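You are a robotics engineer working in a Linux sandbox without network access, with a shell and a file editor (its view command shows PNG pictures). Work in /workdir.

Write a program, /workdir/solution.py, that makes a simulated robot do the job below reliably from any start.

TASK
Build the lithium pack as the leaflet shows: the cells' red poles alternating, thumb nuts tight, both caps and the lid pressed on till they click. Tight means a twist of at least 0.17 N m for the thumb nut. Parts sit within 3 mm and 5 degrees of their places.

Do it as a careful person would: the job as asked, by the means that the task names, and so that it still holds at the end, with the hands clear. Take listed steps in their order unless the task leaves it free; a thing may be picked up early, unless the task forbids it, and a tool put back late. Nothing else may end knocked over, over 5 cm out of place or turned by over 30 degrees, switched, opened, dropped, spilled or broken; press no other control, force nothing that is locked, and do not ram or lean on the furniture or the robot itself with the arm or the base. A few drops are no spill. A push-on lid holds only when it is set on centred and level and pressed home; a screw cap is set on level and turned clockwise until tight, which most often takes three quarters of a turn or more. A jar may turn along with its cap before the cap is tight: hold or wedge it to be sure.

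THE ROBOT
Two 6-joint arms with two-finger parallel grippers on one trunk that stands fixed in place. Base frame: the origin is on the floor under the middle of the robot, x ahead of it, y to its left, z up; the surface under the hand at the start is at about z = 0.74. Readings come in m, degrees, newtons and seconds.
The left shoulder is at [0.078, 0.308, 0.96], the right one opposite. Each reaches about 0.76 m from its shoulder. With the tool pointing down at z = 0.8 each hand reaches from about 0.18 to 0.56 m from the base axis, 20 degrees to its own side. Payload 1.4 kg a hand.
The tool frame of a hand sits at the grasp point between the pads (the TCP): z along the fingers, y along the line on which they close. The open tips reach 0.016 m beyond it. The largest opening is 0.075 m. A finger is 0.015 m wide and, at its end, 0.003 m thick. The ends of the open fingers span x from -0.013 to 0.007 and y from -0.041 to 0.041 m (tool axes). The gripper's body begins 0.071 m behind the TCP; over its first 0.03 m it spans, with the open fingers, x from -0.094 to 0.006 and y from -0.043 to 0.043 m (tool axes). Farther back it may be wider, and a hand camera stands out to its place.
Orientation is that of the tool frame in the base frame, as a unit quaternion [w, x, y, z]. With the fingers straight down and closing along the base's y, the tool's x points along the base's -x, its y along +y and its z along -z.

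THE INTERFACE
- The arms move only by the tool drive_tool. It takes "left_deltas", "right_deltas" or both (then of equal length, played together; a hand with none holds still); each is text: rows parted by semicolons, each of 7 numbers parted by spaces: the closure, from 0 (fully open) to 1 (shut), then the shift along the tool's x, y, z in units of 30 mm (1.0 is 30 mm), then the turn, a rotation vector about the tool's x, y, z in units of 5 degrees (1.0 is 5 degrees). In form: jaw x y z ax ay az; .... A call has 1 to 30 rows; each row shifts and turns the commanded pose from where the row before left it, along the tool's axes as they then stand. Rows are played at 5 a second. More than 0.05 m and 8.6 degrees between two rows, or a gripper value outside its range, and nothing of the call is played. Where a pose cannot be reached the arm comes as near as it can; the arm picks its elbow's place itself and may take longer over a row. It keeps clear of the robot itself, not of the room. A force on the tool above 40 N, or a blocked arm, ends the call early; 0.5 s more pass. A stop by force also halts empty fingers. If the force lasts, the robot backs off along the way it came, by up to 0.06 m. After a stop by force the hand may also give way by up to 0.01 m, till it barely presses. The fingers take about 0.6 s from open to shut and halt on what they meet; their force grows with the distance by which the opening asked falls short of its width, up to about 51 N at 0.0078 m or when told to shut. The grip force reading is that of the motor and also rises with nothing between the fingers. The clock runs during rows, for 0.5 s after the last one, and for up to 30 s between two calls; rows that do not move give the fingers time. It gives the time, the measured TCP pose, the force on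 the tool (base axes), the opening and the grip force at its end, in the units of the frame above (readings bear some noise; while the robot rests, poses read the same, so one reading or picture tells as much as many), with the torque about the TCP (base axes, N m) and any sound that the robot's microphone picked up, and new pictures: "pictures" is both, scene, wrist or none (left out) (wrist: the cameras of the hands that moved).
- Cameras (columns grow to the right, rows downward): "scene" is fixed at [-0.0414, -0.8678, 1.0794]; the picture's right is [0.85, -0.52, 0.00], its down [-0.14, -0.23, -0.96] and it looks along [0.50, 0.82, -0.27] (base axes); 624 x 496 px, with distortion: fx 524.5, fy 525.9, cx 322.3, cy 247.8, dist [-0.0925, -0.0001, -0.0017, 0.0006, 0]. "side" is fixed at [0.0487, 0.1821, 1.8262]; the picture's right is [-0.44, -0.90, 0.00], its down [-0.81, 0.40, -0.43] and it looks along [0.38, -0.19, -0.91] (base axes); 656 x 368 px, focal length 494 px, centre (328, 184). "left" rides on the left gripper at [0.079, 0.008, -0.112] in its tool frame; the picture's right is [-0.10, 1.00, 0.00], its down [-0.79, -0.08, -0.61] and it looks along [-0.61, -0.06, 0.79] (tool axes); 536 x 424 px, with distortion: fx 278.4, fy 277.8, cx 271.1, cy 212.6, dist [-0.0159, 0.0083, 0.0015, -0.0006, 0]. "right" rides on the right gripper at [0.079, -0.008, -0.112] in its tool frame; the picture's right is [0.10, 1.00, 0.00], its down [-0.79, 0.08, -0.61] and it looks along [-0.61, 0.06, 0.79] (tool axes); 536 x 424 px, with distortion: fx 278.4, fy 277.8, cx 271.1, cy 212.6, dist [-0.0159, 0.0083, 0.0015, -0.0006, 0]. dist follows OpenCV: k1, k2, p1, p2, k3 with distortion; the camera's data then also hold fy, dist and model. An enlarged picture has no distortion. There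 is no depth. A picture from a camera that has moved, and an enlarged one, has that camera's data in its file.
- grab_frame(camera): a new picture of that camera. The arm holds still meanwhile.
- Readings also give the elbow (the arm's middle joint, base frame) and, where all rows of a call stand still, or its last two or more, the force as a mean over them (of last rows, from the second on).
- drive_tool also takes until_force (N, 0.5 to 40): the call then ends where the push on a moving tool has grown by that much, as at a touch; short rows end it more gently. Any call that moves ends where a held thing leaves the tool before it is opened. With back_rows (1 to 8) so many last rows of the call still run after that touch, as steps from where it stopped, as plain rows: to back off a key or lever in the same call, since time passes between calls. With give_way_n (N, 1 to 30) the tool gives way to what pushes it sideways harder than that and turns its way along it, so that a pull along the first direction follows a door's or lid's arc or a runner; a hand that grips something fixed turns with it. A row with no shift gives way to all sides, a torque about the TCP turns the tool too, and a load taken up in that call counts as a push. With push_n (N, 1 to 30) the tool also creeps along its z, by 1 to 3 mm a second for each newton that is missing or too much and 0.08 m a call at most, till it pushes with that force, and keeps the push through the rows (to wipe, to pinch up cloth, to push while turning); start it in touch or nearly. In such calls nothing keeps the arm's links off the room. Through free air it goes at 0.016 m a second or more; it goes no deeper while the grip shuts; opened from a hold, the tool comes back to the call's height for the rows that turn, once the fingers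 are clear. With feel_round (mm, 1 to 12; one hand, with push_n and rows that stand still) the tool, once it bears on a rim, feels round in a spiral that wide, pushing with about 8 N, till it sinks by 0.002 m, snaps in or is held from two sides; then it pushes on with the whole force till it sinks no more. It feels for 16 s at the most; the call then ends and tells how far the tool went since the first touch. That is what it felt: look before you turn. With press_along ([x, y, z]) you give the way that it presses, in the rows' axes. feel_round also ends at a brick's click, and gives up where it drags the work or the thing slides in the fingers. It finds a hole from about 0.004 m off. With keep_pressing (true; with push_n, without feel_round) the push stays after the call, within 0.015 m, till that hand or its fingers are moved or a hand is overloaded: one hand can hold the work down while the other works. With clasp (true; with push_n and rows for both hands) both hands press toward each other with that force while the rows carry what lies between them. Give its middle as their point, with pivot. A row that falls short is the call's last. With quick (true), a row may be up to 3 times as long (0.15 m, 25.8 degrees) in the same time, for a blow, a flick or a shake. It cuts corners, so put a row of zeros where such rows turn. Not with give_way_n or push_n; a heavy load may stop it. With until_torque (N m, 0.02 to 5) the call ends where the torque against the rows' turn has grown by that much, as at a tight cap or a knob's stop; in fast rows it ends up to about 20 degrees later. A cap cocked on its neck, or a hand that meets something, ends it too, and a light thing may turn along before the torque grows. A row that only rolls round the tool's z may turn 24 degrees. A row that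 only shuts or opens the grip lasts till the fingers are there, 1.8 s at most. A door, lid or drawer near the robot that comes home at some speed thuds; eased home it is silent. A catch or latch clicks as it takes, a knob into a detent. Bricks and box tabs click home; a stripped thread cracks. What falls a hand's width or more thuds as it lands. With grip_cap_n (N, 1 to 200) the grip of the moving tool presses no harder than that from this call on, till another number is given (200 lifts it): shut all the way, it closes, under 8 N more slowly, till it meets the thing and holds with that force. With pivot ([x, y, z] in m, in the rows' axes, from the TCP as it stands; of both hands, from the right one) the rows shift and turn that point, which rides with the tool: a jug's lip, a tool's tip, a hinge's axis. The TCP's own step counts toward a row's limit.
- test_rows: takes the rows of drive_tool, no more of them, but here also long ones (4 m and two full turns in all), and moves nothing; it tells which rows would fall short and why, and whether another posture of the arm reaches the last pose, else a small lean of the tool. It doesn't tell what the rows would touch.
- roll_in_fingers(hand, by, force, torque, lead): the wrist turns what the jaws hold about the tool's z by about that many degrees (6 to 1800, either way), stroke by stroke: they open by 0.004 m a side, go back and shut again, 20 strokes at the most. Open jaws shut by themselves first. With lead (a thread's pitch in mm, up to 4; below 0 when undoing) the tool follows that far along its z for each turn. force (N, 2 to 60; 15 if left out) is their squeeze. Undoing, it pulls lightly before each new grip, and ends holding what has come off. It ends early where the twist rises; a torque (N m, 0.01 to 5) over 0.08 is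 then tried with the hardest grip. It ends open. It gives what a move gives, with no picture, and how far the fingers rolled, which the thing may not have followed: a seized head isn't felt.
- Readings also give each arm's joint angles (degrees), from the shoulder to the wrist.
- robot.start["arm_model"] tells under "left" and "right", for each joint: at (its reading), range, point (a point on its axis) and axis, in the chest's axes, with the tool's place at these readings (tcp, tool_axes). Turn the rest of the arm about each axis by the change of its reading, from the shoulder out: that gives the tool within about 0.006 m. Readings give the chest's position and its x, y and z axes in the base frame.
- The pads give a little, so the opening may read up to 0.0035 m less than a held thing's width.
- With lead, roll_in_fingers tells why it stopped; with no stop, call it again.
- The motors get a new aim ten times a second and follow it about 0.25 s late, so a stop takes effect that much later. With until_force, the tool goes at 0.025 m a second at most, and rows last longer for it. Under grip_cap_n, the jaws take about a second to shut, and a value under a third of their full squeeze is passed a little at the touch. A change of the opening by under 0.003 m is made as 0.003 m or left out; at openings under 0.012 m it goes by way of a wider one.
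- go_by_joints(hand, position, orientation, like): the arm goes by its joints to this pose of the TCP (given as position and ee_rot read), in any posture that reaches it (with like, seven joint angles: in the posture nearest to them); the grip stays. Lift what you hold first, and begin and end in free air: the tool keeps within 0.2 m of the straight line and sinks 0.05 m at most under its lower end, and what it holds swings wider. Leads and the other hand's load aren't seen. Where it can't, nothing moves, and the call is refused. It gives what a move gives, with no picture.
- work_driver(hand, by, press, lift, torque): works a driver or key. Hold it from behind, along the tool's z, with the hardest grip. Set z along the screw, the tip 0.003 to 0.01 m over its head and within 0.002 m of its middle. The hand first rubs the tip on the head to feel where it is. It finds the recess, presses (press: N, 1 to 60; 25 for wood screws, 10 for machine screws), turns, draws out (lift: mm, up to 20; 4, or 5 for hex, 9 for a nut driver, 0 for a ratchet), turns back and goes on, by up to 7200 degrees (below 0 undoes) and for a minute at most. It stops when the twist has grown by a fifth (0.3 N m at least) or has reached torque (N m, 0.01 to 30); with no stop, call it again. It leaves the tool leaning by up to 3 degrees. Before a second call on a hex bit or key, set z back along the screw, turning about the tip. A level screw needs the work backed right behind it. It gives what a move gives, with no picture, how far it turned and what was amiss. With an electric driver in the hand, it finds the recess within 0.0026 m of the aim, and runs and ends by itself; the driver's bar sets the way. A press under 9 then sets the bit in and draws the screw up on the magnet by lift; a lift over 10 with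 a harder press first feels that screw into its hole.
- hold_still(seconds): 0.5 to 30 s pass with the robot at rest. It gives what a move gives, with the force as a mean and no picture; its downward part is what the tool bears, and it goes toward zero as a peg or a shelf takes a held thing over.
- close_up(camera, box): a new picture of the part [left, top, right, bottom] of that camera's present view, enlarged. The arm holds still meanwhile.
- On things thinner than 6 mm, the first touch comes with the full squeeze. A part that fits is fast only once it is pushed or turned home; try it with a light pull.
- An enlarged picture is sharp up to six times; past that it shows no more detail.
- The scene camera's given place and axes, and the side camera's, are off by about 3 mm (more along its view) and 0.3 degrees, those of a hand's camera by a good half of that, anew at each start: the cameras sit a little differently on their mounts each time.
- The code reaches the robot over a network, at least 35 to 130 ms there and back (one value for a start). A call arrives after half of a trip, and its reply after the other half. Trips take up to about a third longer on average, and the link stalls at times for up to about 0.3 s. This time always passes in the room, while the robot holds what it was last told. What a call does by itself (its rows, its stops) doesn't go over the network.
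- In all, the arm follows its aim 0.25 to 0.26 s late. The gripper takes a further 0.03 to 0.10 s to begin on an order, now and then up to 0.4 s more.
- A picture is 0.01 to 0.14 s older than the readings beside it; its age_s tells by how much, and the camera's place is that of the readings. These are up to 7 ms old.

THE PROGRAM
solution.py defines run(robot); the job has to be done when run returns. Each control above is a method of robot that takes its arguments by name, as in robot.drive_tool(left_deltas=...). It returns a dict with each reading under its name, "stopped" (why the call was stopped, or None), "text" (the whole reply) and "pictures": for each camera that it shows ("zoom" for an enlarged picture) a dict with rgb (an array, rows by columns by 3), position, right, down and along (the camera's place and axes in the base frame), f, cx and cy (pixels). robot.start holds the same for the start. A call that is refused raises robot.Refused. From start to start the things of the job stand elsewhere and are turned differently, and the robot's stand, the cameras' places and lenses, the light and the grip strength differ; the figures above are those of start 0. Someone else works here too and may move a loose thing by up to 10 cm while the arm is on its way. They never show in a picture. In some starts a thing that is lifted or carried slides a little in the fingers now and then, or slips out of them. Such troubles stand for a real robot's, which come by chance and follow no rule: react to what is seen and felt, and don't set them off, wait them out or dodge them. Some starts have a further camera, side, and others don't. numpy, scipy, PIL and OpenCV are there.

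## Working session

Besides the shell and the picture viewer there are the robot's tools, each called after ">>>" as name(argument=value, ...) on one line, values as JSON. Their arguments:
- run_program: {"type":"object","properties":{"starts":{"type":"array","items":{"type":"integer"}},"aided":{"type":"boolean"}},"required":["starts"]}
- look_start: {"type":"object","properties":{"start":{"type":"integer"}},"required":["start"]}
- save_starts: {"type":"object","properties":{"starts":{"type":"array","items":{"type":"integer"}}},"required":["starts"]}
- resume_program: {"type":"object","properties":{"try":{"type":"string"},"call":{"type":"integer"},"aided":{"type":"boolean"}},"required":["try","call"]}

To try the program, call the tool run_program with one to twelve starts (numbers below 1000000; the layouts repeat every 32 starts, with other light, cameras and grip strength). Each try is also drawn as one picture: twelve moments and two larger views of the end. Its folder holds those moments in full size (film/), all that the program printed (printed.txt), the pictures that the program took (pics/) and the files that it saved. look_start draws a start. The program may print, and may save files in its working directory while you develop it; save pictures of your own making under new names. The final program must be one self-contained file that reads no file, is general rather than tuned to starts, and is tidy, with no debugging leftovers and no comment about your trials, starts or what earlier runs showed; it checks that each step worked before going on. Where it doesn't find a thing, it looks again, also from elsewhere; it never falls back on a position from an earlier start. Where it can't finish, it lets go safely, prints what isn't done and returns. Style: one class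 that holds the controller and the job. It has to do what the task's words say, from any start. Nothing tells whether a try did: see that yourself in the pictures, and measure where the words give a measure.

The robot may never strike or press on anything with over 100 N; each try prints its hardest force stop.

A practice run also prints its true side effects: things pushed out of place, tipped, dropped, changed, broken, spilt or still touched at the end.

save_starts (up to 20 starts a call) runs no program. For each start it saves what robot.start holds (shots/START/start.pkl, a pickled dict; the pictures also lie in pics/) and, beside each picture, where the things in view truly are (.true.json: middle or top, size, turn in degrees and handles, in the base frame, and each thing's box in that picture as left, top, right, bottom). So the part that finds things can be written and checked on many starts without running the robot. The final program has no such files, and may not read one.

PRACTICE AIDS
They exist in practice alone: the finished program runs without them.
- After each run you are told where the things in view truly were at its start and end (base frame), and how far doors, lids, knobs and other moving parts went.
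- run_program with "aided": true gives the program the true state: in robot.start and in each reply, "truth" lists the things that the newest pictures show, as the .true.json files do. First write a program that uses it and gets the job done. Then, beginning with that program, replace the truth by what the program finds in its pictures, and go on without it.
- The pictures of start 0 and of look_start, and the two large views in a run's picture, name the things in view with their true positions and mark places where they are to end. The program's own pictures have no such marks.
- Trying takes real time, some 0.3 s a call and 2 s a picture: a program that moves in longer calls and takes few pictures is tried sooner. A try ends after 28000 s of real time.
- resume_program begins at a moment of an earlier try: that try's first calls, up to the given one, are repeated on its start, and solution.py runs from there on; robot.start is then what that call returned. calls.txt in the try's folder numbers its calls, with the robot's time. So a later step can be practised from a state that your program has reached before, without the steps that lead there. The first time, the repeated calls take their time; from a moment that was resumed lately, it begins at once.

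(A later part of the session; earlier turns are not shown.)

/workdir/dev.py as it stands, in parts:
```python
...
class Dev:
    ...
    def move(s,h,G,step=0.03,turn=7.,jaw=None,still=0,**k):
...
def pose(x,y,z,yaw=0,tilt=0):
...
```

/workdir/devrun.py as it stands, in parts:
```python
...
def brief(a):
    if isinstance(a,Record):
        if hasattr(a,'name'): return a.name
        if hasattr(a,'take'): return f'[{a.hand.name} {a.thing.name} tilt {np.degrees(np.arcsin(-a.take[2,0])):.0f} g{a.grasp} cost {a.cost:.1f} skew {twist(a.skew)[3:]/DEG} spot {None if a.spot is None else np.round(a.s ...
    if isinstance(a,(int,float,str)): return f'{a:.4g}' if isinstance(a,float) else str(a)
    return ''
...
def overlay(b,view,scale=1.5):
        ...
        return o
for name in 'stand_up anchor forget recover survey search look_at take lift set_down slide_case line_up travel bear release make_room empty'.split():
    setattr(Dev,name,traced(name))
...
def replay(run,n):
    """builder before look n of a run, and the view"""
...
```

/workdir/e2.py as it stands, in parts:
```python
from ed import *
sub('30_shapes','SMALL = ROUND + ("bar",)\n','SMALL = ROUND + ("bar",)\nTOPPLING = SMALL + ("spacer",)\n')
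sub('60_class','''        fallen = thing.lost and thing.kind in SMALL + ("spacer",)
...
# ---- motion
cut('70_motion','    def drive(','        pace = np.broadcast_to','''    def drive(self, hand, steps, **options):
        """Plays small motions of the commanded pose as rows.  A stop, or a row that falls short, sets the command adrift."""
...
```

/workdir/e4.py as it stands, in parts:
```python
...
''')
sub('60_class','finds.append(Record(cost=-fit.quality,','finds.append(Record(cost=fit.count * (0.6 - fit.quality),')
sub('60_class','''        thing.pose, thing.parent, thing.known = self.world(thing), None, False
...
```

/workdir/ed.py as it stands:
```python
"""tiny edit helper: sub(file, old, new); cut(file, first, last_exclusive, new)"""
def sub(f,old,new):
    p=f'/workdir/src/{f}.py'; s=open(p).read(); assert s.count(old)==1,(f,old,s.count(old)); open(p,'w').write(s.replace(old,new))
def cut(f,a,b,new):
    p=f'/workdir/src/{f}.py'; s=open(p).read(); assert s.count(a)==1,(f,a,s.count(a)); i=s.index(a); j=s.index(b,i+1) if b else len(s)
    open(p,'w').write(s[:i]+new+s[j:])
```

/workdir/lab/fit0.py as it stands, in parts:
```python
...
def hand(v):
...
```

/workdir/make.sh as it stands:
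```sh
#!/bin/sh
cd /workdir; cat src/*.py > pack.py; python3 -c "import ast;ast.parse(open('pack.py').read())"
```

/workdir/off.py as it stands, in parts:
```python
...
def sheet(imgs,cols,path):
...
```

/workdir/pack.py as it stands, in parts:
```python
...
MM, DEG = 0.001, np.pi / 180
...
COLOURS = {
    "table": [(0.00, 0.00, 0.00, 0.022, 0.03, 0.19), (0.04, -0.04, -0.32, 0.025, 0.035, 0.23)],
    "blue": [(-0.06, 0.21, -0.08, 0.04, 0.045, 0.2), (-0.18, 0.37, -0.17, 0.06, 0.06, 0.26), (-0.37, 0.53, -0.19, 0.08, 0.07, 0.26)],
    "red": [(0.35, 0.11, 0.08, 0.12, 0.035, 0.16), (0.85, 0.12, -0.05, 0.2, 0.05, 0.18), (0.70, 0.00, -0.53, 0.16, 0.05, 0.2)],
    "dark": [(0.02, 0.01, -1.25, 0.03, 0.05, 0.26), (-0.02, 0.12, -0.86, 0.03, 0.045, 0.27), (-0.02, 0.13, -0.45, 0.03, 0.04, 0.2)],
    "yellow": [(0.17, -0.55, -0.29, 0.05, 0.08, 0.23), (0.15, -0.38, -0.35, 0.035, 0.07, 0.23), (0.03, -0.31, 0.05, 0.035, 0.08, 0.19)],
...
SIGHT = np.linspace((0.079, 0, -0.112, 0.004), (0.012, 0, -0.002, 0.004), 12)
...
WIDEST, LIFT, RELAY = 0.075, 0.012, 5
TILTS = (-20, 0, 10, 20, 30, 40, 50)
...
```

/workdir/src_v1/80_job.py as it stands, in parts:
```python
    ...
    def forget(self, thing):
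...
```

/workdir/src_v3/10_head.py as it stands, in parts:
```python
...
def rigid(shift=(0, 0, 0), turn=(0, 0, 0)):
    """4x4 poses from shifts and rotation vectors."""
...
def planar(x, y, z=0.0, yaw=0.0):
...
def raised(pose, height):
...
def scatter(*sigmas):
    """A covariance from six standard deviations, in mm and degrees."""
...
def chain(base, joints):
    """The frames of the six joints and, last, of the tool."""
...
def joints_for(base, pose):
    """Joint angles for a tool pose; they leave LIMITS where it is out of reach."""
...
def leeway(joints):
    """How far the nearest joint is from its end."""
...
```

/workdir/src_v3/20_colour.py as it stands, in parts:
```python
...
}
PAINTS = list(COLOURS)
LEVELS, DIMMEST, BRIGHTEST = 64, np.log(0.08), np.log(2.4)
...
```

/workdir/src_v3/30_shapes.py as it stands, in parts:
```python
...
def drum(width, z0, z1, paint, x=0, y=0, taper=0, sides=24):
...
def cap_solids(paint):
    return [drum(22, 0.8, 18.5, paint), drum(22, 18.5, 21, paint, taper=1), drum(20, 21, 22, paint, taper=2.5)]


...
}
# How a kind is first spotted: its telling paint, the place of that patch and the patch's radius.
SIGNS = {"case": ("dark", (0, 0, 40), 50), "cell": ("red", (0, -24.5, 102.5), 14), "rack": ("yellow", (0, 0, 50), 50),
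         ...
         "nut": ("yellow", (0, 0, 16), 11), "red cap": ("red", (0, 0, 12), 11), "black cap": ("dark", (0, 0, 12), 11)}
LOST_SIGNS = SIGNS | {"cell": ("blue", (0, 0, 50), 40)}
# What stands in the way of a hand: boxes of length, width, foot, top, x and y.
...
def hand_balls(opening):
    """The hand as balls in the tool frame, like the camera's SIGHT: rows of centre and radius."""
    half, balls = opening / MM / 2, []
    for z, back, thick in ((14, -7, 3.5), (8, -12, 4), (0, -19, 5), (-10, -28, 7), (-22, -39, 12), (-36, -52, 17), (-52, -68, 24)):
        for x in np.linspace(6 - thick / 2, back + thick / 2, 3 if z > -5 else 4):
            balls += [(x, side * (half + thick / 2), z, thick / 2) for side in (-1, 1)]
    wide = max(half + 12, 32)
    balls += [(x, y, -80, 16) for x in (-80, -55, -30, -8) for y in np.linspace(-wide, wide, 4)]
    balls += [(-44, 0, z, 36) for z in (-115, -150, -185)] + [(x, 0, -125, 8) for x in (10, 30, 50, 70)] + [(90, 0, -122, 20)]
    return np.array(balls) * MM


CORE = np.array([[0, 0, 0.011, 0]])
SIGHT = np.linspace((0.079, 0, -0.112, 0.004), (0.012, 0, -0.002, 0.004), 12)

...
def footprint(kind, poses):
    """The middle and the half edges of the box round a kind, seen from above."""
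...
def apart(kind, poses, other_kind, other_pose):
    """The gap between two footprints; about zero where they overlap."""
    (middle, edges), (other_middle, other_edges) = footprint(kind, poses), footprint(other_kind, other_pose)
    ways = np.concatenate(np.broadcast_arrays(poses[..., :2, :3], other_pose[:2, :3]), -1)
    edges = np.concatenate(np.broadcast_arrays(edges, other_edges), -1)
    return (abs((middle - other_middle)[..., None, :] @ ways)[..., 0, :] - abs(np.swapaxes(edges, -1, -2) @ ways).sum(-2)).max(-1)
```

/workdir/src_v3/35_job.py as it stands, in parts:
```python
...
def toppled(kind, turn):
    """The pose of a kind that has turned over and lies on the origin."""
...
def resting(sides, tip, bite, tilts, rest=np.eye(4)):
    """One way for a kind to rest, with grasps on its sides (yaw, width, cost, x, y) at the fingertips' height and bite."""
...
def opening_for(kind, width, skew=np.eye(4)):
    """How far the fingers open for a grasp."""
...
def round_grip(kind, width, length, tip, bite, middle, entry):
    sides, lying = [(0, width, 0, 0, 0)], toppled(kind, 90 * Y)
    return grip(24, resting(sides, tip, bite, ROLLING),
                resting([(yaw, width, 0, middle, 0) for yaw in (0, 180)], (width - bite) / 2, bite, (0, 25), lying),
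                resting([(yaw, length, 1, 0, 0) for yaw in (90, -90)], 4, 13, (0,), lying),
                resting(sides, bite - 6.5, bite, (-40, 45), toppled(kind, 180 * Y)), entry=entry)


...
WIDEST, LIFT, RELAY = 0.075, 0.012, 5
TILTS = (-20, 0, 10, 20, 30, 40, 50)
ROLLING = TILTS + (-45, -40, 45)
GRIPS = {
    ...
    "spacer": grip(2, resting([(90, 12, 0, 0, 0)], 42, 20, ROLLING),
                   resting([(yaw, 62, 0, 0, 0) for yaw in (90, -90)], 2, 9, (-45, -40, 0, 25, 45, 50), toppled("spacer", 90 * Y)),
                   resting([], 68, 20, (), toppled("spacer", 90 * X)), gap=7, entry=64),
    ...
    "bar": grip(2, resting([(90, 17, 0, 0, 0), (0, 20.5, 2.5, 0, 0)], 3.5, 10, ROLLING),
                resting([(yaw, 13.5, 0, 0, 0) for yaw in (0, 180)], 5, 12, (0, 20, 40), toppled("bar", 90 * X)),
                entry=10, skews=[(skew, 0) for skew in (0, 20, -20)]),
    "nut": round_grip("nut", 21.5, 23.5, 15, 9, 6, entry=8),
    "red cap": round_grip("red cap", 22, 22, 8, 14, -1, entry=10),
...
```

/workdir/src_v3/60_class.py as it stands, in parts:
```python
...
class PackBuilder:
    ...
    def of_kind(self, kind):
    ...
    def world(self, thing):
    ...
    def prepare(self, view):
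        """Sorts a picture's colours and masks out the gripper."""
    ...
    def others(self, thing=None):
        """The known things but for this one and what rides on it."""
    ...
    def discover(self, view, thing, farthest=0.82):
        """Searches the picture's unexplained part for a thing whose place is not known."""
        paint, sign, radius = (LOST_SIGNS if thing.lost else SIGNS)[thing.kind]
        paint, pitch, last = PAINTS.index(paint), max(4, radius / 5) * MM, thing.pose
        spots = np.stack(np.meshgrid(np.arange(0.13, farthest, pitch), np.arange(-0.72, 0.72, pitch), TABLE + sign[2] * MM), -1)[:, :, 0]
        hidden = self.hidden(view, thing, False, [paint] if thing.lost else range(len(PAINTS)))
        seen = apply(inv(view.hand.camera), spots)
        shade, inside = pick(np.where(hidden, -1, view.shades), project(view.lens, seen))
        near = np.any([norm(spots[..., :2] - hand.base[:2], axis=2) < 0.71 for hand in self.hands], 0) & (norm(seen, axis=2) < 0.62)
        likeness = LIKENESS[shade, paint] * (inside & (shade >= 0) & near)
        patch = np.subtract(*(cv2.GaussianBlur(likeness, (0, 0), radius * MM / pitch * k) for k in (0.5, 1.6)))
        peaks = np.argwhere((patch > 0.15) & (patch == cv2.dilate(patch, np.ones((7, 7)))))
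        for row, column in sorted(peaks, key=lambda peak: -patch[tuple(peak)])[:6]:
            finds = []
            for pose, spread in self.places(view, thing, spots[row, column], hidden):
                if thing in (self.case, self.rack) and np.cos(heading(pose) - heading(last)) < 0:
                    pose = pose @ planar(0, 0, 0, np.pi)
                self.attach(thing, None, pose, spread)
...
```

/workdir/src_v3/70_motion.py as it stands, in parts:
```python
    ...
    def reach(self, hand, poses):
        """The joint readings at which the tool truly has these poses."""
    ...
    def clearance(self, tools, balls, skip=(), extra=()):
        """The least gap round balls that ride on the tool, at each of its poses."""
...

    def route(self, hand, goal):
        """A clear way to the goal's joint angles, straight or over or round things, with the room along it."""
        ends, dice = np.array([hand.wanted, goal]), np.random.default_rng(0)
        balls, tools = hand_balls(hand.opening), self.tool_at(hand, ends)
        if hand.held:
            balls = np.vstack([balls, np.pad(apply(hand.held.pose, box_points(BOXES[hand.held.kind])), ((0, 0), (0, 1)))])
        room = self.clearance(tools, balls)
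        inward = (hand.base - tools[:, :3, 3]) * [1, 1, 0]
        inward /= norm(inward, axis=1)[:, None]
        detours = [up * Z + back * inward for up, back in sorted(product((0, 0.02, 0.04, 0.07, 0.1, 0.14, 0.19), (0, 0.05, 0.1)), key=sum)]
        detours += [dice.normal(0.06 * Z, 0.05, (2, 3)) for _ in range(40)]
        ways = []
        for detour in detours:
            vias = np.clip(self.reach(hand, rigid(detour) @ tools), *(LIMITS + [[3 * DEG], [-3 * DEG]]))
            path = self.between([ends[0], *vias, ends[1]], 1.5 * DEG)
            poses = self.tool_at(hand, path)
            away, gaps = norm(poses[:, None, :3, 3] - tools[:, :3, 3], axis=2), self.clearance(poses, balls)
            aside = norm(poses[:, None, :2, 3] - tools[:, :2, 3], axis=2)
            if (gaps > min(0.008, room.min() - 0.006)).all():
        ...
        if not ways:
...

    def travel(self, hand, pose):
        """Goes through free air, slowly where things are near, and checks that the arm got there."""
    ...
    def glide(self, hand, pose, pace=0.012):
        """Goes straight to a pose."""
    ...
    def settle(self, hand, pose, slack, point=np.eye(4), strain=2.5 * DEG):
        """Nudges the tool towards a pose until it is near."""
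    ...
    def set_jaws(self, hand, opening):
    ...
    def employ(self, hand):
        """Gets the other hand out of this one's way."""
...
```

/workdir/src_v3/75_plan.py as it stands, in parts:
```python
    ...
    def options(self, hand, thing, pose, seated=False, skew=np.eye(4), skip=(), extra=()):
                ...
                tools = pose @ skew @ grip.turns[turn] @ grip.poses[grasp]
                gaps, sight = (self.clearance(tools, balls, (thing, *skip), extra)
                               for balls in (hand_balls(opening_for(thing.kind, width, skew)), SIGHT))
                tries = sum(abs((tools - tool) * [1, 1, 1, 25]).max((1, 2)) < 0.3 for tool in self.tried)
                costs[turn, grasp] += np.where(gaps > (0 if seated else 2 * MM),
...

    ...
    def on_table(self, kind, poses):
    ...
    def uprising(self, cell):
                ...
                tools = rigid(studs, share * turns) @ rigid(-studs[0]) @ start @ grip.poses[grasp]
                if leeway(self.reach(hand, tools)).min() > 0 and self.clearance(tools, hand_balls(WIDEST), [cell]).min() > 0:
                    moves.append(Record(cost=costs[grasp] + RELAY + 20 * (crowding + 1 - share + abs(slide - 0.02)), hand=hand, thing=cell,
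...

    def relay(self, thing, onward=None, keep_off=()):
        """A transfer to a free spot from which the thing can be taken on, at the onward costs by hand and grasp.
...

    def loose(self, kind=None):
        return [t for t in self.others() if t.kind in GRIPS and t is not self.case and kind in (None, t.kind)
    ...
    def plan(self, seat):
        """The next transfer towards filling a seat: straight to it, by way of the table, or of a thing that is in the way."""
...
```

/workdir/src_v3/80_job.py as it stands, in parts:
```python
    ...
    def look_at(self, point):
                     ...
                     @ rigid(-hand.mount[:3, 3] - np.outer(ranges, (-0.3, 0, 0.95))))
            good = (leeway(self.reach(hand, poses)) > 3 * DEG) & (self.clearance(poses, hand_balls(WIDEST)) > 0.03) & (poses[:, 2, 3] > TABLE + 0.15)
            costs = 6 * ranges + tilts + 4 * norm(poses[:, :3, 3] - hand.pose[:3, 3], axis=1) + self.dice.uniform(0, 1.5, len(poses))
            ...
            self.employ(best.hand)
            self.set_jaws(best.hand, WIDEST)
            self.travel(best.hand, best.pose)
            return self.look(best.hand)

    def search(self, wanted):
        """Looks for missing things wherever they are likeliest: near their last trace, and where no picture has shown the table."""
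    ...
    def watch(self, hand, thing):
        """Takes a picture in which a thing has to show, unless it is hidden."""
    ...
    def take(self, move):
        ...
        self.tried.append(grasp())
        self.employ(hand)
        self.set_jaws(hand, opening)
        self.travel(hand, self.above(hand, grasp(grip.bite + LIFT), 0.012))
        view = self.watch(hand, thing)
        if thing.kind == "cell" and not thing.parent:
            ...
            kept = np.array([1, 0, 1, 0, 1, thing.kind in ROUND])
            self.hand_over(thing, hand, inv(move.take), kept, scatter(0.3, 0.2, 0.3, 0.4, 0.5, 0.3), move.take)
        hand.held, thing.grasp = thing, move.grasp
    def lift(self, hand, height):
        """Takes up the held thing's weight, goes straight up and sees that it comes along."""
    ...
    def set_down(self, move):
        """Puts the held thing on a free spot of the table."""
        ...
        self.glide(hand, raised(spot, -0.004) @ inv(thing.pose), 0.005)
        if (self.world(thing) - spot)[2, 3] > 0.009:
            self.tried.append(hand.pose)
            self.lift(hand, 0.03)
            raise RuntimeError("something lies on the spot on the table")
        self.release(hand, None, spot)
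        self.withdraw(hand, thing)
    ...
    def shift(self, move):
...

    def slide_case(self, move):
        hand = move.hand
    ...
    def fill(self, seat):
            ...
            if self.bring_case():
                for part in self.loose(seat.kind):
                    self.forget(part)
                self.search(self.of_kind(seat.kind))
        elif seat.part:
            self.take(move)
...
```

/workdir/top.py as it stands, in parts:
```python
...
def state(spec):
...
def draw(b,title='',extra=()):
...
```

```bash
cd /workdir && cat > e10.py <<'EOF'
from ed import *
# hand and wrist
sub('30_shapes','''    wide = max(half + 12, 32)
''','''    balls += [(x, side * (half + out + more), z, radius) for x, out, z, radius in ((-72, 8, -50, 7), (-88, 10, -55, 6))
              for side in (-1, 1) for more in (0, 11)]
    wide = max(half + 12, 32)
''')
sub('30_shapes','''CORE = np.array([[0, 0, 0.011, 0]])
''','''CORE = np.array([[0, 0, 0.008, 0]])
WRIST = np.array([(0, 0, 0, 42), (55, 0, -70, 34), (80, 0, -70, 34)]) * MM
''')
sub('70_motion','''    def route(self, hand, goal):''','''    def room(self, hand, tools, balls, skip=(), extra=()):
        """Like clearance, with the wrist's motors as well."""
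        wrists = chain(hand.base, joints_for(hand.base, tools))[:, 3]
        return np.minimum(self.clearance(tools, balls, skip, extra), self.clearance(wrists, WRIST, (self.body, *skip), extra))

    def route(self, hand, goal):''')
sub('70_motion','room = self.clearance(tools, balls)','room = self.room(hand, tools, balls)')
sub('70_motion','axis=2), self.clearance(poses, balls)','axis=2), self.room(hand, poses, balls)')
sub('75_plan','''                gaps, sight = (self.clearance(tools, balls, (thing, *skip), extra)
                               for balls in (hand_balls(opening_for(thing.kind, width, skew)), SIGHT))
''','''                gaps = self.room(hand, tools, hand_balls(opening_for(thing.kind, width, skew)), (thing, *skip), extra)
                sight = self.clearance(tools, SIGHT, (thing, *skip), extra)
''')
sub('75_plan','self.clearance(tools, hand_balls(WIDEST), [cell]).min() > 0','self.room(hand, tools, hand_balls(WIDEST), [cell]).min() > 0')
sub('80_job','(self.clearance(poses, hand_balls(WIDEST)) > 0.03)','(self.room(hand, poses, hand_balls(WIDEST)) > 0.03)')
sub('35_job','TILTS = (-20, 0, 10, 20, 30, 40, 50)\nROLLING = TILTS + (-45, -40, 45)','TILTS = (-20, 0, 10, 20, 30, 40, 52)\nROLLING = TILTS + (-45, -38, 45)')
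sub('35_job','bite, (-40, 45), toppled(kind, 180 * Y))','bite, (-38, 52), toppled(kind, 180 * Y))')
sub('35_job','(-45, -40, 0, 25, 45, 50), toppled("spacer", 90 * Y)','(-38, 0, 25, 45, 52), toppled("spacer", 90 * Y)')
# bar upside down
sub('35_job','''toppled("bar", 90 * X)),
''','''toppled("bar", 90 * X)),
                resting([(90, 72.4, 2, 0, 0)], 6, 12, (-38, 0, 52), toppled("bar", 180 * X)),
''')
# in hand
sub('80_job','scatter(0.3, 0.2, 0.3, 0.4, 0.5, 0.3), move.take)','scatter(0.3, 0.2, 0.3, 0.1, 0.5, 0.3), move.take)')
# the caps' hole
sub('20_colour','''PAINTS = list(COLOURS)''','''COLOURS["hole"] = COLOURS["dark"]
PAINTS = list(COLOURS)''')
sub('30_shapes','''    return [drum(22, 0.8, 18.5, paint),''','''    return [drum(7.4, 0, 0.05, "hole", sides=16), drum(22, 0.8, 18.5, paint),''')
EOF
python3 e10.py && ./make.sh && cat off.py && time python3 t41.py
```

```text
"""offline helpers: run make_out on saved surveys, draw overlays"""
import os; os.environ['OPENBLAS_NUM_THREADS']='1'
import sys, pickle, json, time, glob, types
sys.path.insert(0,'/workdir')
import numpy as np, cv2, pack
from pack import *
from PIL import Image
KIND={'cell case':'case','lithium cell':'cell','air spacer':'spacer','bus bar':'bar','thumb nut':'nut'}
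def truth(k):
    t=json.load(open(f'/workdir/shots/{k%32}/pics/000_scene.true.json'))
    return t
def load(path,cls=pack.PackBuilder):
    start,pics=pickle.load(open(path,'rb'))
    b=cls(types.SimpleNamespace(start=start))
    views=[]
    for name,p,op in pics:
        h=b.hands[name=='right']; h.opening=op
        views.append(b.develop(h,p))
    return b,views
def overlay(b,view,scale=1.5,prep=True,things=None):
    if prep: b.prepare(view)
    img=cv2.resize(view.raw,None,fx=scale,fy=scale,interpolation=cv2.INTER_CUBIC).copy()
    fingers=Record(name="fingers", kind="fingers", parent=view.hand, pose=np.eye(4), columns=None)
    for t in (things or b.others())+[fingers]:
        pose=inv(view.hand.camera)@b.world(t)
        if pose[2,3]<0.02: continue
        m=b.marks(view,t,pose,1)
        if m is None: continue
        px=(project(view.lens,apply(pose,m.points))+0.5)*scale-0.5
        col=(0,255,0) if t in view.seen else (255,0,255)
        for (x,y),s in zip(px,m.sharp):
            cv2.circle(img,(int(round(x*16)),int(round(y*16))),10 if s else 4,col if s else (0,200,255),-1,cv2.LINE_AA,4)
    return img
def sheet(imgs,cols,path):
    h=max(i.shape[0] for i in imgs); w=max(i.shape[1] for i in imgs)
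    rows=-(-len(imgs)//cols); out=np.zeros((rows*h,cols*w,3),np.uint8)
    for n,i in enumerate(imgs):
        out[n//cols*h:n//cols*h+i.shape[0],n%cols*w:n%cols*w+i.shape[1]]=i
    Image.fromarray(out).save(path)
def yaw(p): return np.degrees(np.arctan2(p[1,0],p[0,0]))
def report(b,k,verbose=True):
    T=truth(k)['things']; out=[]; worst=0
    for t in b.things:
        if not t.known: out.append(f'{t.name}:MISSING'); continue
        p=b.world(t); c=[x for x in T if KIND.get(x['name'])==t.kind]
        if not c: out.append(f'{t.name}:({p[0,3]:.3f},{p[1,3]:.3f},{yaw(p):.0f})'); continue
        x=min(c,key=lambda x:norm(np.array(x['centre'][:2])-p[:2,3])); d=(p[:2,3]-x['centre'][:2])*1000
        per=180 if t.kind in('bar','spacer') else 360
        dy=0 if t.kind=='nut' else (yaw(p)-x['yaw']+per/2)%per-per/2
        if norm(d)>25: out.append(f'{t.name}:?({p[0,3]:.3f},{p[1,3]:.3f})')
        elif verbose or norm(d)>5 or abs(dy)>3: out.append(f'{t.name}:[{d[0]:.0f},{d[1]:.0f},{dy:.0f}]')
    return ' '.join(out)
def surveys():
    return sorted(glob.glob('/workdir/runs/*/survey.pkl'),key=lambda p:int(p.split('start')[1].split('/')[0]))
def number(path): return int(path.split('start')[1].split('/')[0])
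def score(b,k):
    """errors after removing a common planar motion"""
    T=truth(k)['things']; pairs=[]; out=[]
    for t in b.things:
        if not t.known: out.append(f'NO:{t.name}'); continue
        p=b.world(t); c=[x for x in T if KIND.get(x['name'])==t.kind]
        if not c:
            if t.kind!='rack': out.append(f'{t.kind[0]}({p[0,3]:.2f},{p[1,3]:.2f})')
            continue
        x=min(c,key=lambda x:norm(np.array(x['centre'][:2])-p[:2,3]))
        if norm(p[:2,3]-x['centre'][:2])>0.035: out.append(f'{t.kind}?({p[0,3]:.2f},{p[1,3]:.2f})'); continue
        pairs.append((t,p,x))
    P=np.array([p[:2,3] for _,p,_ in pairs]); Q=np.array([x['centre'][:2] for _,_,x in pairs])
    m=(P-Q).mean(0); a=P-P.mean(0); c=Q-Q.mean(0); th=np.arctan2((c[:,0]*a[:,1]-c[:,1]*a[:,0]).sum(),(a*c).sum())
    R=np.array([[np.cos(th),-np.sin(th)],[np.sin(th),np.cos(th)]]); e=norm(a-c@R.T,axis=1)*1000
    for (t,p,x),d in zip(pairs,e):
        per=180 if t.kind in('bar','spacer') else 360
        dy=0 if t.kind=='nut' else (yaw(p)-np.degrees(th)-x['yaw']+per/2)%per-per/2
        if d>6 or abs(dy)>3: out.append(f'{t.name}[{d:.0f}mm,{dy:.0f}deg]')
    return f'{k}: n={len(pairs)} bias({m[0]*1000:.0f},{m[1]*1000:.0f},{np.degrees(th):.1f}) rms {np.sqrt((e**2).mean()):.1f} '+' '.join(out)+f' table {np.round(b.table,3).tolist()}'
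0: spa1:l2>l0>S10 spa1:r2>r0>S0 spa1:r1>r2>r0>S0 bar1:r0>S0 bar1:l1>l0>S0 bar1:l0>S0 nut1:r1>r0>S0 nut1:l1>l0>S0 nut1:r1>l0>S0 nut2:l1>l0>S0 red1:l1>l0>S0 red1:l1>l0>S0 red1:l0>S0 red2:l1>l0>S0
1: spa1:l1>celll0>l2>l0>S0 spa1:FAIL(0.15,-0.21) spa1:FAIL(0.20,-0.26) bar1:l1>r0>S0 bar1:FAIL(0.22,-0.27) bar1:l1>r1>r1>l0>S10 nut1:l1>l0>S0 nut1:l1>l0>S0 nut1:l0>S0 nut2:l1>l0>S0 red1:r0>S0 red1:r0>S0 red1:r1>l0>S0 red2:l1>r0>S0
2: spa1:l2>l0>S0 spa1:r2>r0>S0 spa1:l2>l0>S0 bar1:l0>S0 bar1:nutr0>nutr0>r1>l0>S0 bar1:l1>l0>S0 nut1:r1>r0>S0 nut1:r0>S0 nut1:r0>S0 nut2:r1>r0>S0 red1:l0>S0 red1:l1>l0>S0 red1:l1>l0>S0 red2:r1>r0>S0
3: spa1:r2>r0>S0 spa1:FAIL(0.56,0.07) spa1:FAIL(0.54,-0.52) bar1:r1>r0>S0 bar1:l1>l0>S0 bar1:l0>S0 nut1:r1>l0>S0 nut1:l1>l0>S0 nut1:r1>r0>S0 nut2:l1>l0>S0 red1:l1>l0>S0 red1:r0>S0 red1:l0>S0 red2:l1>l0>S0
4: spa1:FAIL(0.18,0.17) spa1:celll0>l2>l2>l2>l2>l2> spa1:l1>l2>l0>S0 bar1:l1>l0>S0 bar1:l1>l0>S0 bar1:l0>S0 nut1:r1>l0>S0 nut1:l0>S0 nut1:r0>S0 nut2:r1>r0>S0 red1:l0>S0 red1:l0>S0 red1:l0>S0 red2:r1>r0>S0
5: spa1:r2>r0>S0 spa1:r1>r2>r0>S0 spa1:l2>l0>S10 bar1:l0>S20 bar1:l1>r0>S20 bar1:r1>r0>S0 nut1:r1>r0>S0 nut1:r0>S0 nut1:l1>l0>S0 nut2:l1>l0>S0 red1:r1>r0>S0 red1:l0>S0 red1:l0>S0 red2:l1>l0>S20
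6: spa1:l1>l2>l0>S0 spa1:celll0>l1>l2>l0>S0 spa1:l1>l2>l0>S0 bar1:l0>S0 bar1:l0>S0 bar1:l0>S0 nut1:l0>S0 nut1:r1>r0>S0 nut1:r0>S0 nut2:l1>l0>S0 red1:r1>r0>S0 red1:l0>S0 red1:l0>S0 red2:l1>l0>S0
7: spa1:FAIL(0.50,0.36) spa1:l2>l0>S0 spa1:l2>l0>S0 bar1:l0>S0 bar1:l0>S0 bar1:l0>S0 nut1:l0>S0 nut1:l1>l0>S0 nut1:r0>S0 nut2:l1>l0>S0 red1:l0>S0 red1:r1>r0>S0 red1:l0>S0 red2:l1>r0>S0
8: spa1:r2>r0>S0 spa1:l1>l2>l0>S0 spa1:r1>r2>r0>S0 bar1:r1>l0>S0 bar1:r1>r0>S0 bar1:l1>l0>S0 nut1:r1>r0>S0 nut1:l1>l0>S0 nut1:r0>S0 nut2:l1>l0>S0 red1:l1>l0>S0 red1:r1>r0>S0 red1:l1>l0>S0 red2:l1>l0>S0
9: spa1:FAIL(0.25,0.30) spa1:celll0>l2>l2>l2>l2>l2> spa1:cellr0>l1>l2>l0>S0 bar1:l0>S0 bar1:r1>r0>S0 bar1:l1>r0>S0 nut1:r0>S0 nut1:r1>r0>S0 nut1:l1>l0>S0 nut2:l1>r0>S0 red1:l1>r0>S0 red1:l1>l0>S0 red1:l0>S0 red2:l1>l0>S0
10: spa1:FAIL(0.43,-0.17) spa1:FAIL(0.44,-0.11) spa1:FAIL(0.29,0.30) bar1:FAIL(0.19,-0.38) bar1:l1>l0>S0 bar1:r1>r1>r1>r0>S0 nut1:r1>l0>S0 nut1:l1>r0>S0 nut1:l0>S0 nut2:l1>l1>r0>S0 red1:r1>r1>r1>r0>S0 red1:r1>l0>S0 red1:l1>l0>S0 red2:l1>l0>S0
11: spa1:r1>l2>l2>l2>r2>r2> spa1:FAIL(0.31,-0.01) spa1:r1>r2>r0>S0 bar1:r0>S0 bar1:r0>S0 bar1:l1>l0>S10 nut1:r0>S0 nut1:r1>r0>S0 nut1:l0>S0 nut2:r1>l0>S0 red1:r1>l0>S0 red1:FAIL(0.19,0.17) red1:r1>r0>S0 red2:r1>r1>r0>S0
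12: spa1:r1>r2>r0>S10 spa1:r2>r0>S10 spa1:r2>r0>S10 bar1:l1>l0>S0 bar1:r0>S20 bar1:l1>l0>S0 nut1:r1>r0>S0 nut1:l1>l0>S0 nut1:l0>S0 nut2:r1>l0>S0 red1:l1>l0>S0 red1:l0>S0 red1:r1>r0>S0 red2:l1>l0>S0
13: spa1:FAIL(0.52,0.43) spa1:l2>l0>S10 spa1:r1>r2>r0>S0 bar1:FAIL(0.54,-0.09) bar1:l1>l0>S10 bar1:l1>l0>S10 nut1:r1>r0>S0 nut1:l1>l0>S0 nut1:r0>S0 nut2:l1>l0>S0 red1:r0>S0 red1:r1>r0>S0 red1:r1>r0>S0 red2:l1>l0>S0
14: spa1:l1>l2>l0>S0 spa1:r2>r0>S0 spa1:celll0>l2>l0>S0 bar1:l1>l0>S0 bar1:l0>S0 bar1:r1>r0>S10 nut1:r1>r0>S0 nut1:r1>r0>S0 nut1:r0>S0 nut2:l1>l0>S0 red1:r1>r0>S0 red1:r0>S0 red1:r1>l0>S0 red2:r1>r1>r0>S0
15: spa1:r2>r0>S0 spa1:r2>r0>S0 spa1:FAIL(0.45,0.44) bar1:r1>r0>S0 bar1:l0>S0 bar1:l1>l0>S20 nut1:l0>S0 nut1:r0>S0 nut1:r0>S0 nut2:l1>l0>S0 red1:l1>r0>S0 red1:l1>l0>S0 red1:r0>S0 red2:l1>l0>S0
real	3m48.217s
user	6m32.510s
sys	0m23.174s
```

```bash
cd /workdir && cat > e11.py <<'EOF'
from ed import *
sub('30_shapes','LOST_SIGNS = SIGNS | {"cell": ("blue", (0, 0, 50), 40)}','LOST_SIGNS = SIGNS | {"cell": ("blue", (0, 0, 50), 40), "bar": ("orange brown", (0, 0, 7), 16)}')
sub('30_shapes','# How a kind is first spotted: its telling paint, the place','# How a kind is first spotted: its telling paints, the place')
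sub('60_class','''        paint, sign, radius = (LOST_SIGNS if thing.lost else SIGNS)[thing.kind]
        paint, pitch, last = PAINTS.index(paint), max(4, radius / 5) * MM, thing.pose
''','''        paints, sign, radius = (LOST_SIGNS if thing.lost else SIGNS)[thing.kind]
        paints, pitch, last = list(map(PAINTS.index, paints.split())), max(4, radius / 5) * MM, thing.pose
''')
sub('60_class','[paint] if thing.lost else','paints if thing.lost else')
sub('60_class','likeness = LIKENESS[shade, paint] * (inside','likeness = LIKENESS[shade][..., paints].max(-1) * (inside')
sub('30_shapes','"""The gap between two footprints; about zero where they overlap."""','"""The gap between two footprints; below zero where they overlap."""')
sub('30_shapes','''    return (abs((middle - other_middle)[..., None, :] @ ways)[..., 0, :] - abs(np.swapaxes(edges, -1, -2) @ ways).sum(-2)).max(-1)''',
'''    gaps = abs((middle - other_middle)[..., None, :] @ ways)[..., 0, :] - abs(np.swapaxes(edges, -1, -2) @ ways).sum(-2)
    return np.where(norm(ways, axis=-2) > 0.5, gaps, -np.inf).max(-1)''')
sub('75_plan','''    def loose(self, kind=None):''','''    def plan_shove(self, thing):
        """A push with the shut fingertips that brings a thing out into the open, chosen by chance among the good ones."""
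        start, dice, balls = self.world(thing), self.dice, hand_balls(0)
        middle, edges = footprint(thing.kind, start)
        sides = edges.T[np.argsort(-norm(edges, axis=0))[:2]]
        out, along = np.moveaxis(dice.choice([sides, -sides, sides[::-1], -sides[::-1]], 3000), 1, 0)
        aside, slant, length, yaw, tilt = dice.uniform((-0.7, -0.4, 0.03, -np.pi, -0.3), (0.7, 0.4, 0.11, np.pi, 0.7), (3000, 5)).T
        lines = planar(*(middle + out + aside[:, None] * along).T, TABLE + 0.007, np.arctan2(-out[:, 1], -out[:, 0]) + slant)
        shifts = np.linspace(0, length, 7, axis=1)[..., None] * lines[:, None, :3, 0]
        tools = lines @ rigid(-0.014 * X) @ planar(0, 0, 0, yaw) @ rigid(turn=-tilt[:, None] * Y) @ DOWN @ rigid(-0.016 * Z)
        tools, poses = rigid(shifts * (1 + 0.01 / length)[:, None, None]) @ tools[:, None], rigid(shifts) @ start
        gaps = np.array([apart(thing.kind, poses, other.kind, self.world(other)) for other in self.others(thing)])
        fair = (gaps >= np.minimum(0.01, gaps[..., :1] - MM)).all((0, 2)) & self.on_table(thing.kind, poses[:, -1])
        radii = np.min([norm(middle + shifts[:, -1, :2] - hand.base[:2], axis=1) for hand in self.hands], 0)
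        costs = 20 * abs(radii - 0.38) - 40 * np.minimum(gaps[..., -1], 0.09).min(0) + dice.uniform(0, 1.5, len(fair))
        for k, hand in product(np.flatnonzero(fair)[costs[fair].argsort()], self.hands):
            way = np.r_[raised(tools[k, :1], 0.04), tools[k]]
            if (leeway(self.reach(hand, way)).min() > 3 * DEG and self.room(hand, way[:2], balls).min() > 2 * MM
                    and self.room(hand, way, balls, [thing]).min() > 2 * MM):
                return Record(cost=costs[k], hand=hand, thing=thing, tools=inv(start) @ tools[k])
        return Record(cost=np.inf)

    def loose(self, kind=None):''')
sub('80_job','''            self.set_jaws(best.hand, WIDEST)
            self.travel(best.hand, best.pose)
''','''            self.travel(best.hand, best.pose)
            self.set_jaws(best.hand, WIDEST)
''')
sub('80_job','''    def slide_case(self, move):''','''    def shove(self, move):
        """Pushes a thing along the table and looks where it has come to lie."""
        hand, thing = move.hand, move.thing
        self.employ(hand)
        self.travel(hand, raised(self.world(thing) @ move.tools[0], 0.04))
        self.watch(hand, thing)
        tools = self.world(thing) @ move.tools
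        self.glide(hand, tools[0])
        self.settle(hand, tools[0], 2 * MM)
        self.forget(thing)
        thing.trace = tools[-1, :2, 3]
        self.glide(hand, tools[-1], 0.008)
        self.glide(hand, tools[-2])
        self.glide(hand, raised(tools[-2], 0.04))
        self.search([thing])

    def dislodge(self, seat):
        """Where no part for a seat can be taken, looks for them afresh and, if that does not help, shoves one."""
        for part in self.loose(seat.kind):
            self.forget(part)
        self.search(self.of_kind(seat.kind))
        if self.plan(seat) is None:
            moves = [self.plan_shove(part) for part in self.loose(seat.kind) if not part.parent]
            if np.isfinite(list(map(by_cost, moves))).any():
                self.shove(min(moves, key=by_cost))

    def slide_case(self, move):''')
sub('80_job','''        self.employ(hand)
        self.travel(hand, raised(self.world(thing) @ move.tools[0], 0.04))
''','''        self.employ(hand)
        self.set_jaws(hand, 0)
        self.travel(hand, raised(self.world(thing) @ move.tools[0], 0.04))
''')
sub('80_job','''                for part in self.loose(seat.kind):
                    self.forget(part)
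                self.search(self.of_kind(seat.kind))
        elif seat.part:''','''                self.dislodge(seat)
        elif seat.part:''')
# letting go
sub('80_job','''        if (self.world(thing) - spot)[2, 3] > 0.009:
            self.tried.append(hand.pose)
            self.lift(hand, 0.03)
            raise RuntimeError("something lies on the spot on the table")
''','''        if (self.world(thing) - spot)[2, 3] > 0.009 and not any(norm((tool - hand.pose)[:3, 3]) < 0.5 for tool in self.tried[-1:]):
''')
EOF
grep -n "def set_down" -A 20 src/80_job.py | head -5
```

```text
122:    def set_down(self, move):
123-        """Puts the held thing on a free spot of the table."""
124-        hand, thing = move.hand, move.thing
125-        spot = move.spot @ move.put @ inv(GRIPS[thing.kind].poses[move.grasp]) @ self.turn_of(thing)
126-        self.travel(hand, raised(spot, 0.025) @ inv(thing.pose))
```

```bash
cd /workdir && python3 - <<'EOF'
s=open('e11.py').read()
s=s[:s.index("# letting go")]+'''# letting go
sub('80_job',\'\'\'    def set_down(self, move):
        """Puts the held thing on a free spot of the table."""\'\'\',\'\'\'    def set_down(self, move, anyhow):
        """Puts the held thing on a free spot of the table; with anyhow, also where it comes to rest too high."""\'\'\')
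sub('80_job','if (self.world(thing) - spot)[2, 3] > 0.009:','if (self.world(thing) - spot)[2, 3] > 0.009 and not anyhow:')
sub('80_job','def shift(self, move):','def shift(self, move, anyhow=False):')
sub('80_job','        self.set_down(move)\\n','        self.set_down(move, anyhow)\\n')
sub('80_job',\'\'\'            self.shift(self.relay(thing))

    def recover\'\'\',\'\'\'            self.shift(self.relay(thing), anyhow=True)
            self.forget(thing)

    def recover\'\'\')
'''
open('e11.py','w').write(s)
EOF
python3 e11.py && ./make.sh && sed -i "s/for name in 'stand_up anchor/for name in 'shove dislodge stand_up anchor/" devrun.py && python3 - <<'EOF'
s=open('/workdir/devrun.py').read()
s=s.replace("        if hasattr(a,'take'): return","        if hasattr(a,'tools') and not hasattr(a,'take'): return f'[{a.hand.name} {a.thing.name} cost {a.cost:.1f}]'\n        if hasattr(a,'take'): return")
open('/workdir/devrun.py','w').write(s)
EOF
cat > t50.py <<'EOF'
"""offline: shoves on stuck states"""
from off import *
import top
ims=[]
for spec,kind in [a.split(',') for a in sys.argv[1:]]:
    b,n=top.state(spec); seat=[s for s in b.seats if s.kind==kind and not s.done][0]
    t0=time.time(); print(spec,'plan',b.plan(seat) is not None,time.time()-t0); extra=[]
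    for part in b.loose(kind):
      for r in range(2):
        t0=time.time(); m=b.plan_shove(part); print(part.name,np.round(part.pose[:3,3],3),m.cost,'%.1fs'%(time.time()-t0))
        if np.isfinite(m.cost):
            T=part.pose@m.tools; d=T[-1,:3,3]-T[0,:3,3]; print('   ',m.hand.name,np.round(T[0,:3,3],3),np.round(d,3),np.round(T[0,:3,2],2))
            extra+= [(kind,rigid(d)@part.pose,'to'),('nut',planar(*T[0,:3,3]),'tip')]
    ims.append(top.draw(b,spec,extra))
sheet(ims,2,'tmp/a.png')
EOF
python3 t50.py 032_start33:490,cell 032_start34:297,cell 032_start37:862,cell
```

```text
032_start33:490 plan False 0.30616044998168945
cell 3 [ 0.3 -0.1  0.8] -0.9503647708568803 0.3s
    right [ 0.2 -0.1  0.8] [0.  0.1 0. ] [-0.1  0.1 -1. ]
cell 3 [ 0.3 -0.1  0.8] -0.8108033604777425 0.3s
    left [ 0.2 -0.1  0.8] [0.  0.1 0. ] [ 0.  0. -1.]
032_start34:297 plan False 0.33862829208374023
cell 3 [0.4 0.2 0.8] 0.870223897278047 0.6s
    left [0.5 0.2 0.8] [-0.1  0.1  0. ] [-0.1 -0.3 -0.9]
cell 3 [0.4 0.2 0.8] 0.760412281296065 0.5s
    left [0.4 0.2 0.8] [-0.1  0.1  0. ] [-0. -0. -1.]
032_start37:862 plan True 1.0132172107696533
cell 2 [0.6 0.1 0.8] 4.707867381830972 0.8s
    left [0.6 0.1 0.8] [-0.  -0.1  0. ] [ 0.6 -0.3 -0.8]
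cell 2 [0.6 0.1 0.8] 4.781413904460358 0.9s
    left [0.6 0.1 0.8] [-0.  -0.1  0. ] [ 0.3 -0.5 -0.8]
cell 5 [ 0.6 -0.1  0.8] 1.6524384427240824 0.5s
    right [ 0.5 -0.2  0.8] [ 0.   0.1 -0. ] [ 0.1  0.1 -1. ]
cell 5 [ 0.6 -0.1  0.8] 1.325212649423737 0.3s
    right [ 0.6 -0.2  0.8] [-0.1  0.  -0. ] [ 0.1  0.2 -1. ]
```

View /workdir/tmp/a.png

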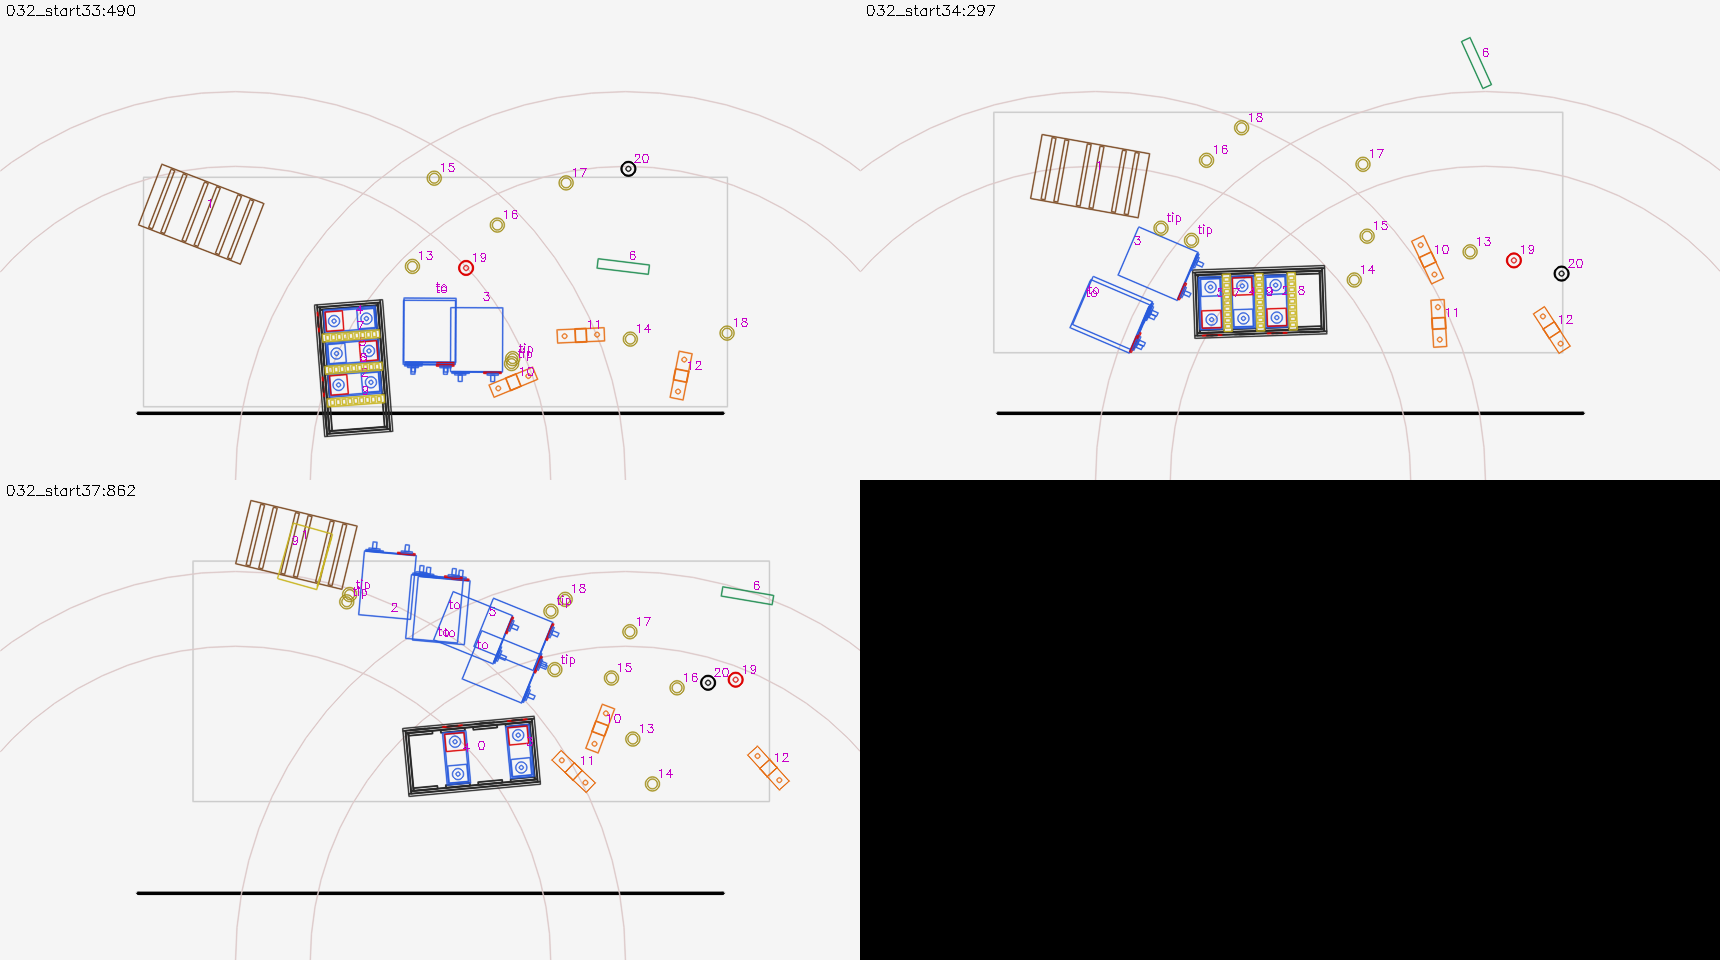

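```bash
cd /workdir && cat > t51.py <<'EOF'
"""offline: rediscover in a look: RUN:n,kind"""
from off import *
import devrun
ims=[]
for spec,kind in [a.split(',') for a in sys.argv[1:]]:
    run,n=spec.split(':'); b,v=devrun.replay(run,int(n))
    ts=[t for t in b.of_kind(kind) if t.lost]; t=ts[0] if ts else b.of_kind(kind)[0]
    if t.known: b.forget(t)
    b.prepare(v); orig=b.align; out=[]
    def al(view,thing,*a):
        f=orig(view,thing,*a)
        if f: out.append('(%.0f n%d q%.2f c%.1f)'%(thing.pose[2,2],f.count,f.quality,f.count*(f.quality-0.6)))
        return f
    b.align=al
    ok=b.discover(v,t); print(spec,t.name,'f=%.0f'%v.lens[0],ok,np.round(t.pose[:3,3]*1000),'up %.2f'%t.pose[2,2],' '.join(out))
    ims.append(devrun.overlay(b,v,1.0))
sheet(ims,4,'tmp/a.png')
EOF
python3 t51.py "032_start32:1340,black cap" "032_start36:695,red cap" "032_start37:1087,red cap" "032_start32:1210,red cap" "032_start35:1183,red cap" "032_start33:855,red cap" "032_start33:1015,black cap" 032_start35:531,bar 032_start35:534,bar 032_start35:537,bar 032_start35:540,bar 032_start35:644,bar
```

```text
032_start32:1340 black cap 20 f=1134 True [ 327. -174.  740.] up 1.00 (1 n126 q0.84 c30.4) (0 n125 q0.10 c-62.0) (0 n88 q0.26 c-29.8) (-1 n127 q0.08 c-66.2)
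032_start36:695 red cap 19 f=1137 True [ 335. -210.  740.] up 1.00 (1 n111 q0.90 c33.4) (0 n126 q0.22 c-47.6) (0 n91 q0.25 c-31.6) (-1 n117 q0.78 c20.8)
032_start37:1087 red cap 19 f=1139 True [ 463. -315.  740.] up 1.00 (1 n112 q0.86 c28.8) (0 n89 q0.53 c-6.4) (0 n114 q0.41 c-21.4) (-1 n133 q0.71 c14.2)
032_start32:1210 red cap 19 f=1138 False [414. 384. 751.] up 0.00 (1 n47 q0.15 c-21.2) (0 n64 q0.09 c-32.4) (0 n55 q0.31 c-16.0) (-1 n80 q0.07 c-42.0)
032_start35:1183 red cap 19 f=1138 False [328.  79. 851.] up 1.00 
032_start33:855 red cap 19 f=1153 True [280. 138. 843.] up 0.94 (1 n117 q0.39 c-24.2) (-0 n140 q0.31 c-40.0) (0 n188 q0.19 c-77.8) (-0 n147 q0.31 c-43.2) (0 n183 q0.21 c-71.8) (-1 n137 q0.33 c-37.2) (1 n19 q0.53 c-1.4) (1 n105 q0.65 c5.0) (1 n105 q0.67 c7.0) (0 n18 q0.72 c2.2) (0 n14 q0.43 c-2.4) (-0 n105 q0.48 c-13.0) (0 n121 q0.35 c-30.6) (-0 n123 q0.33 c-33.8) (0 n86 q0.22 c-32.6) (-1 n136 q0.49 c-14.6) (-1 n144 q0.53 c-9.4)
032_start33:1015 black cap 20 f=1136 False [ 542. -304.  740.] up 1.00 (1 n18 q0.50 c-1.8) (0 n33 q0.52 c-2.8) (0 n38 q0.58 c-0.8) (1 n54 q0.44 c-8.4)
032_start35:531 bar 11 f=278 True [ 566. -158.  754.] up -1.00 (1 n57 q0.49 c-6.2) (0 n40 q0.35 c-10.0) (0 n53 q0.53 c-3.8) (-1 n32 q1.00 c12.8)
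032_start35:534 bar 11 f=278 True [ 567. -157.  754.] up -1.00 (1 n80 q0.42 c-14.0) (0 n47 q0.57 c-1.2) (0 n68 q0.56 c-2.8) (-1 n44 q0.86 c11.6)
032_start35:537 bar 11 f=278 True [ 566. -156.  754.] up -1.00 (1 n46 q0.50 c-4.6) (0 n34 q0.47 c-4.4) (0 n42 q0.50 c-4.2) (-1 n39 q0.87 c10.6)
032_start35:540 bar 11 f=278 True [ 567. -155.  754.] up -1.00 (1 n62 q0.69 c5.8) (0 n39 q0.41 c-7.4) (0 n52 q0.42 c-9.2) (-1 n45 q0.87 c12.0)
032_start35:644 bar 11 f=506 False [371.  48. 844.] up 1.00 
```

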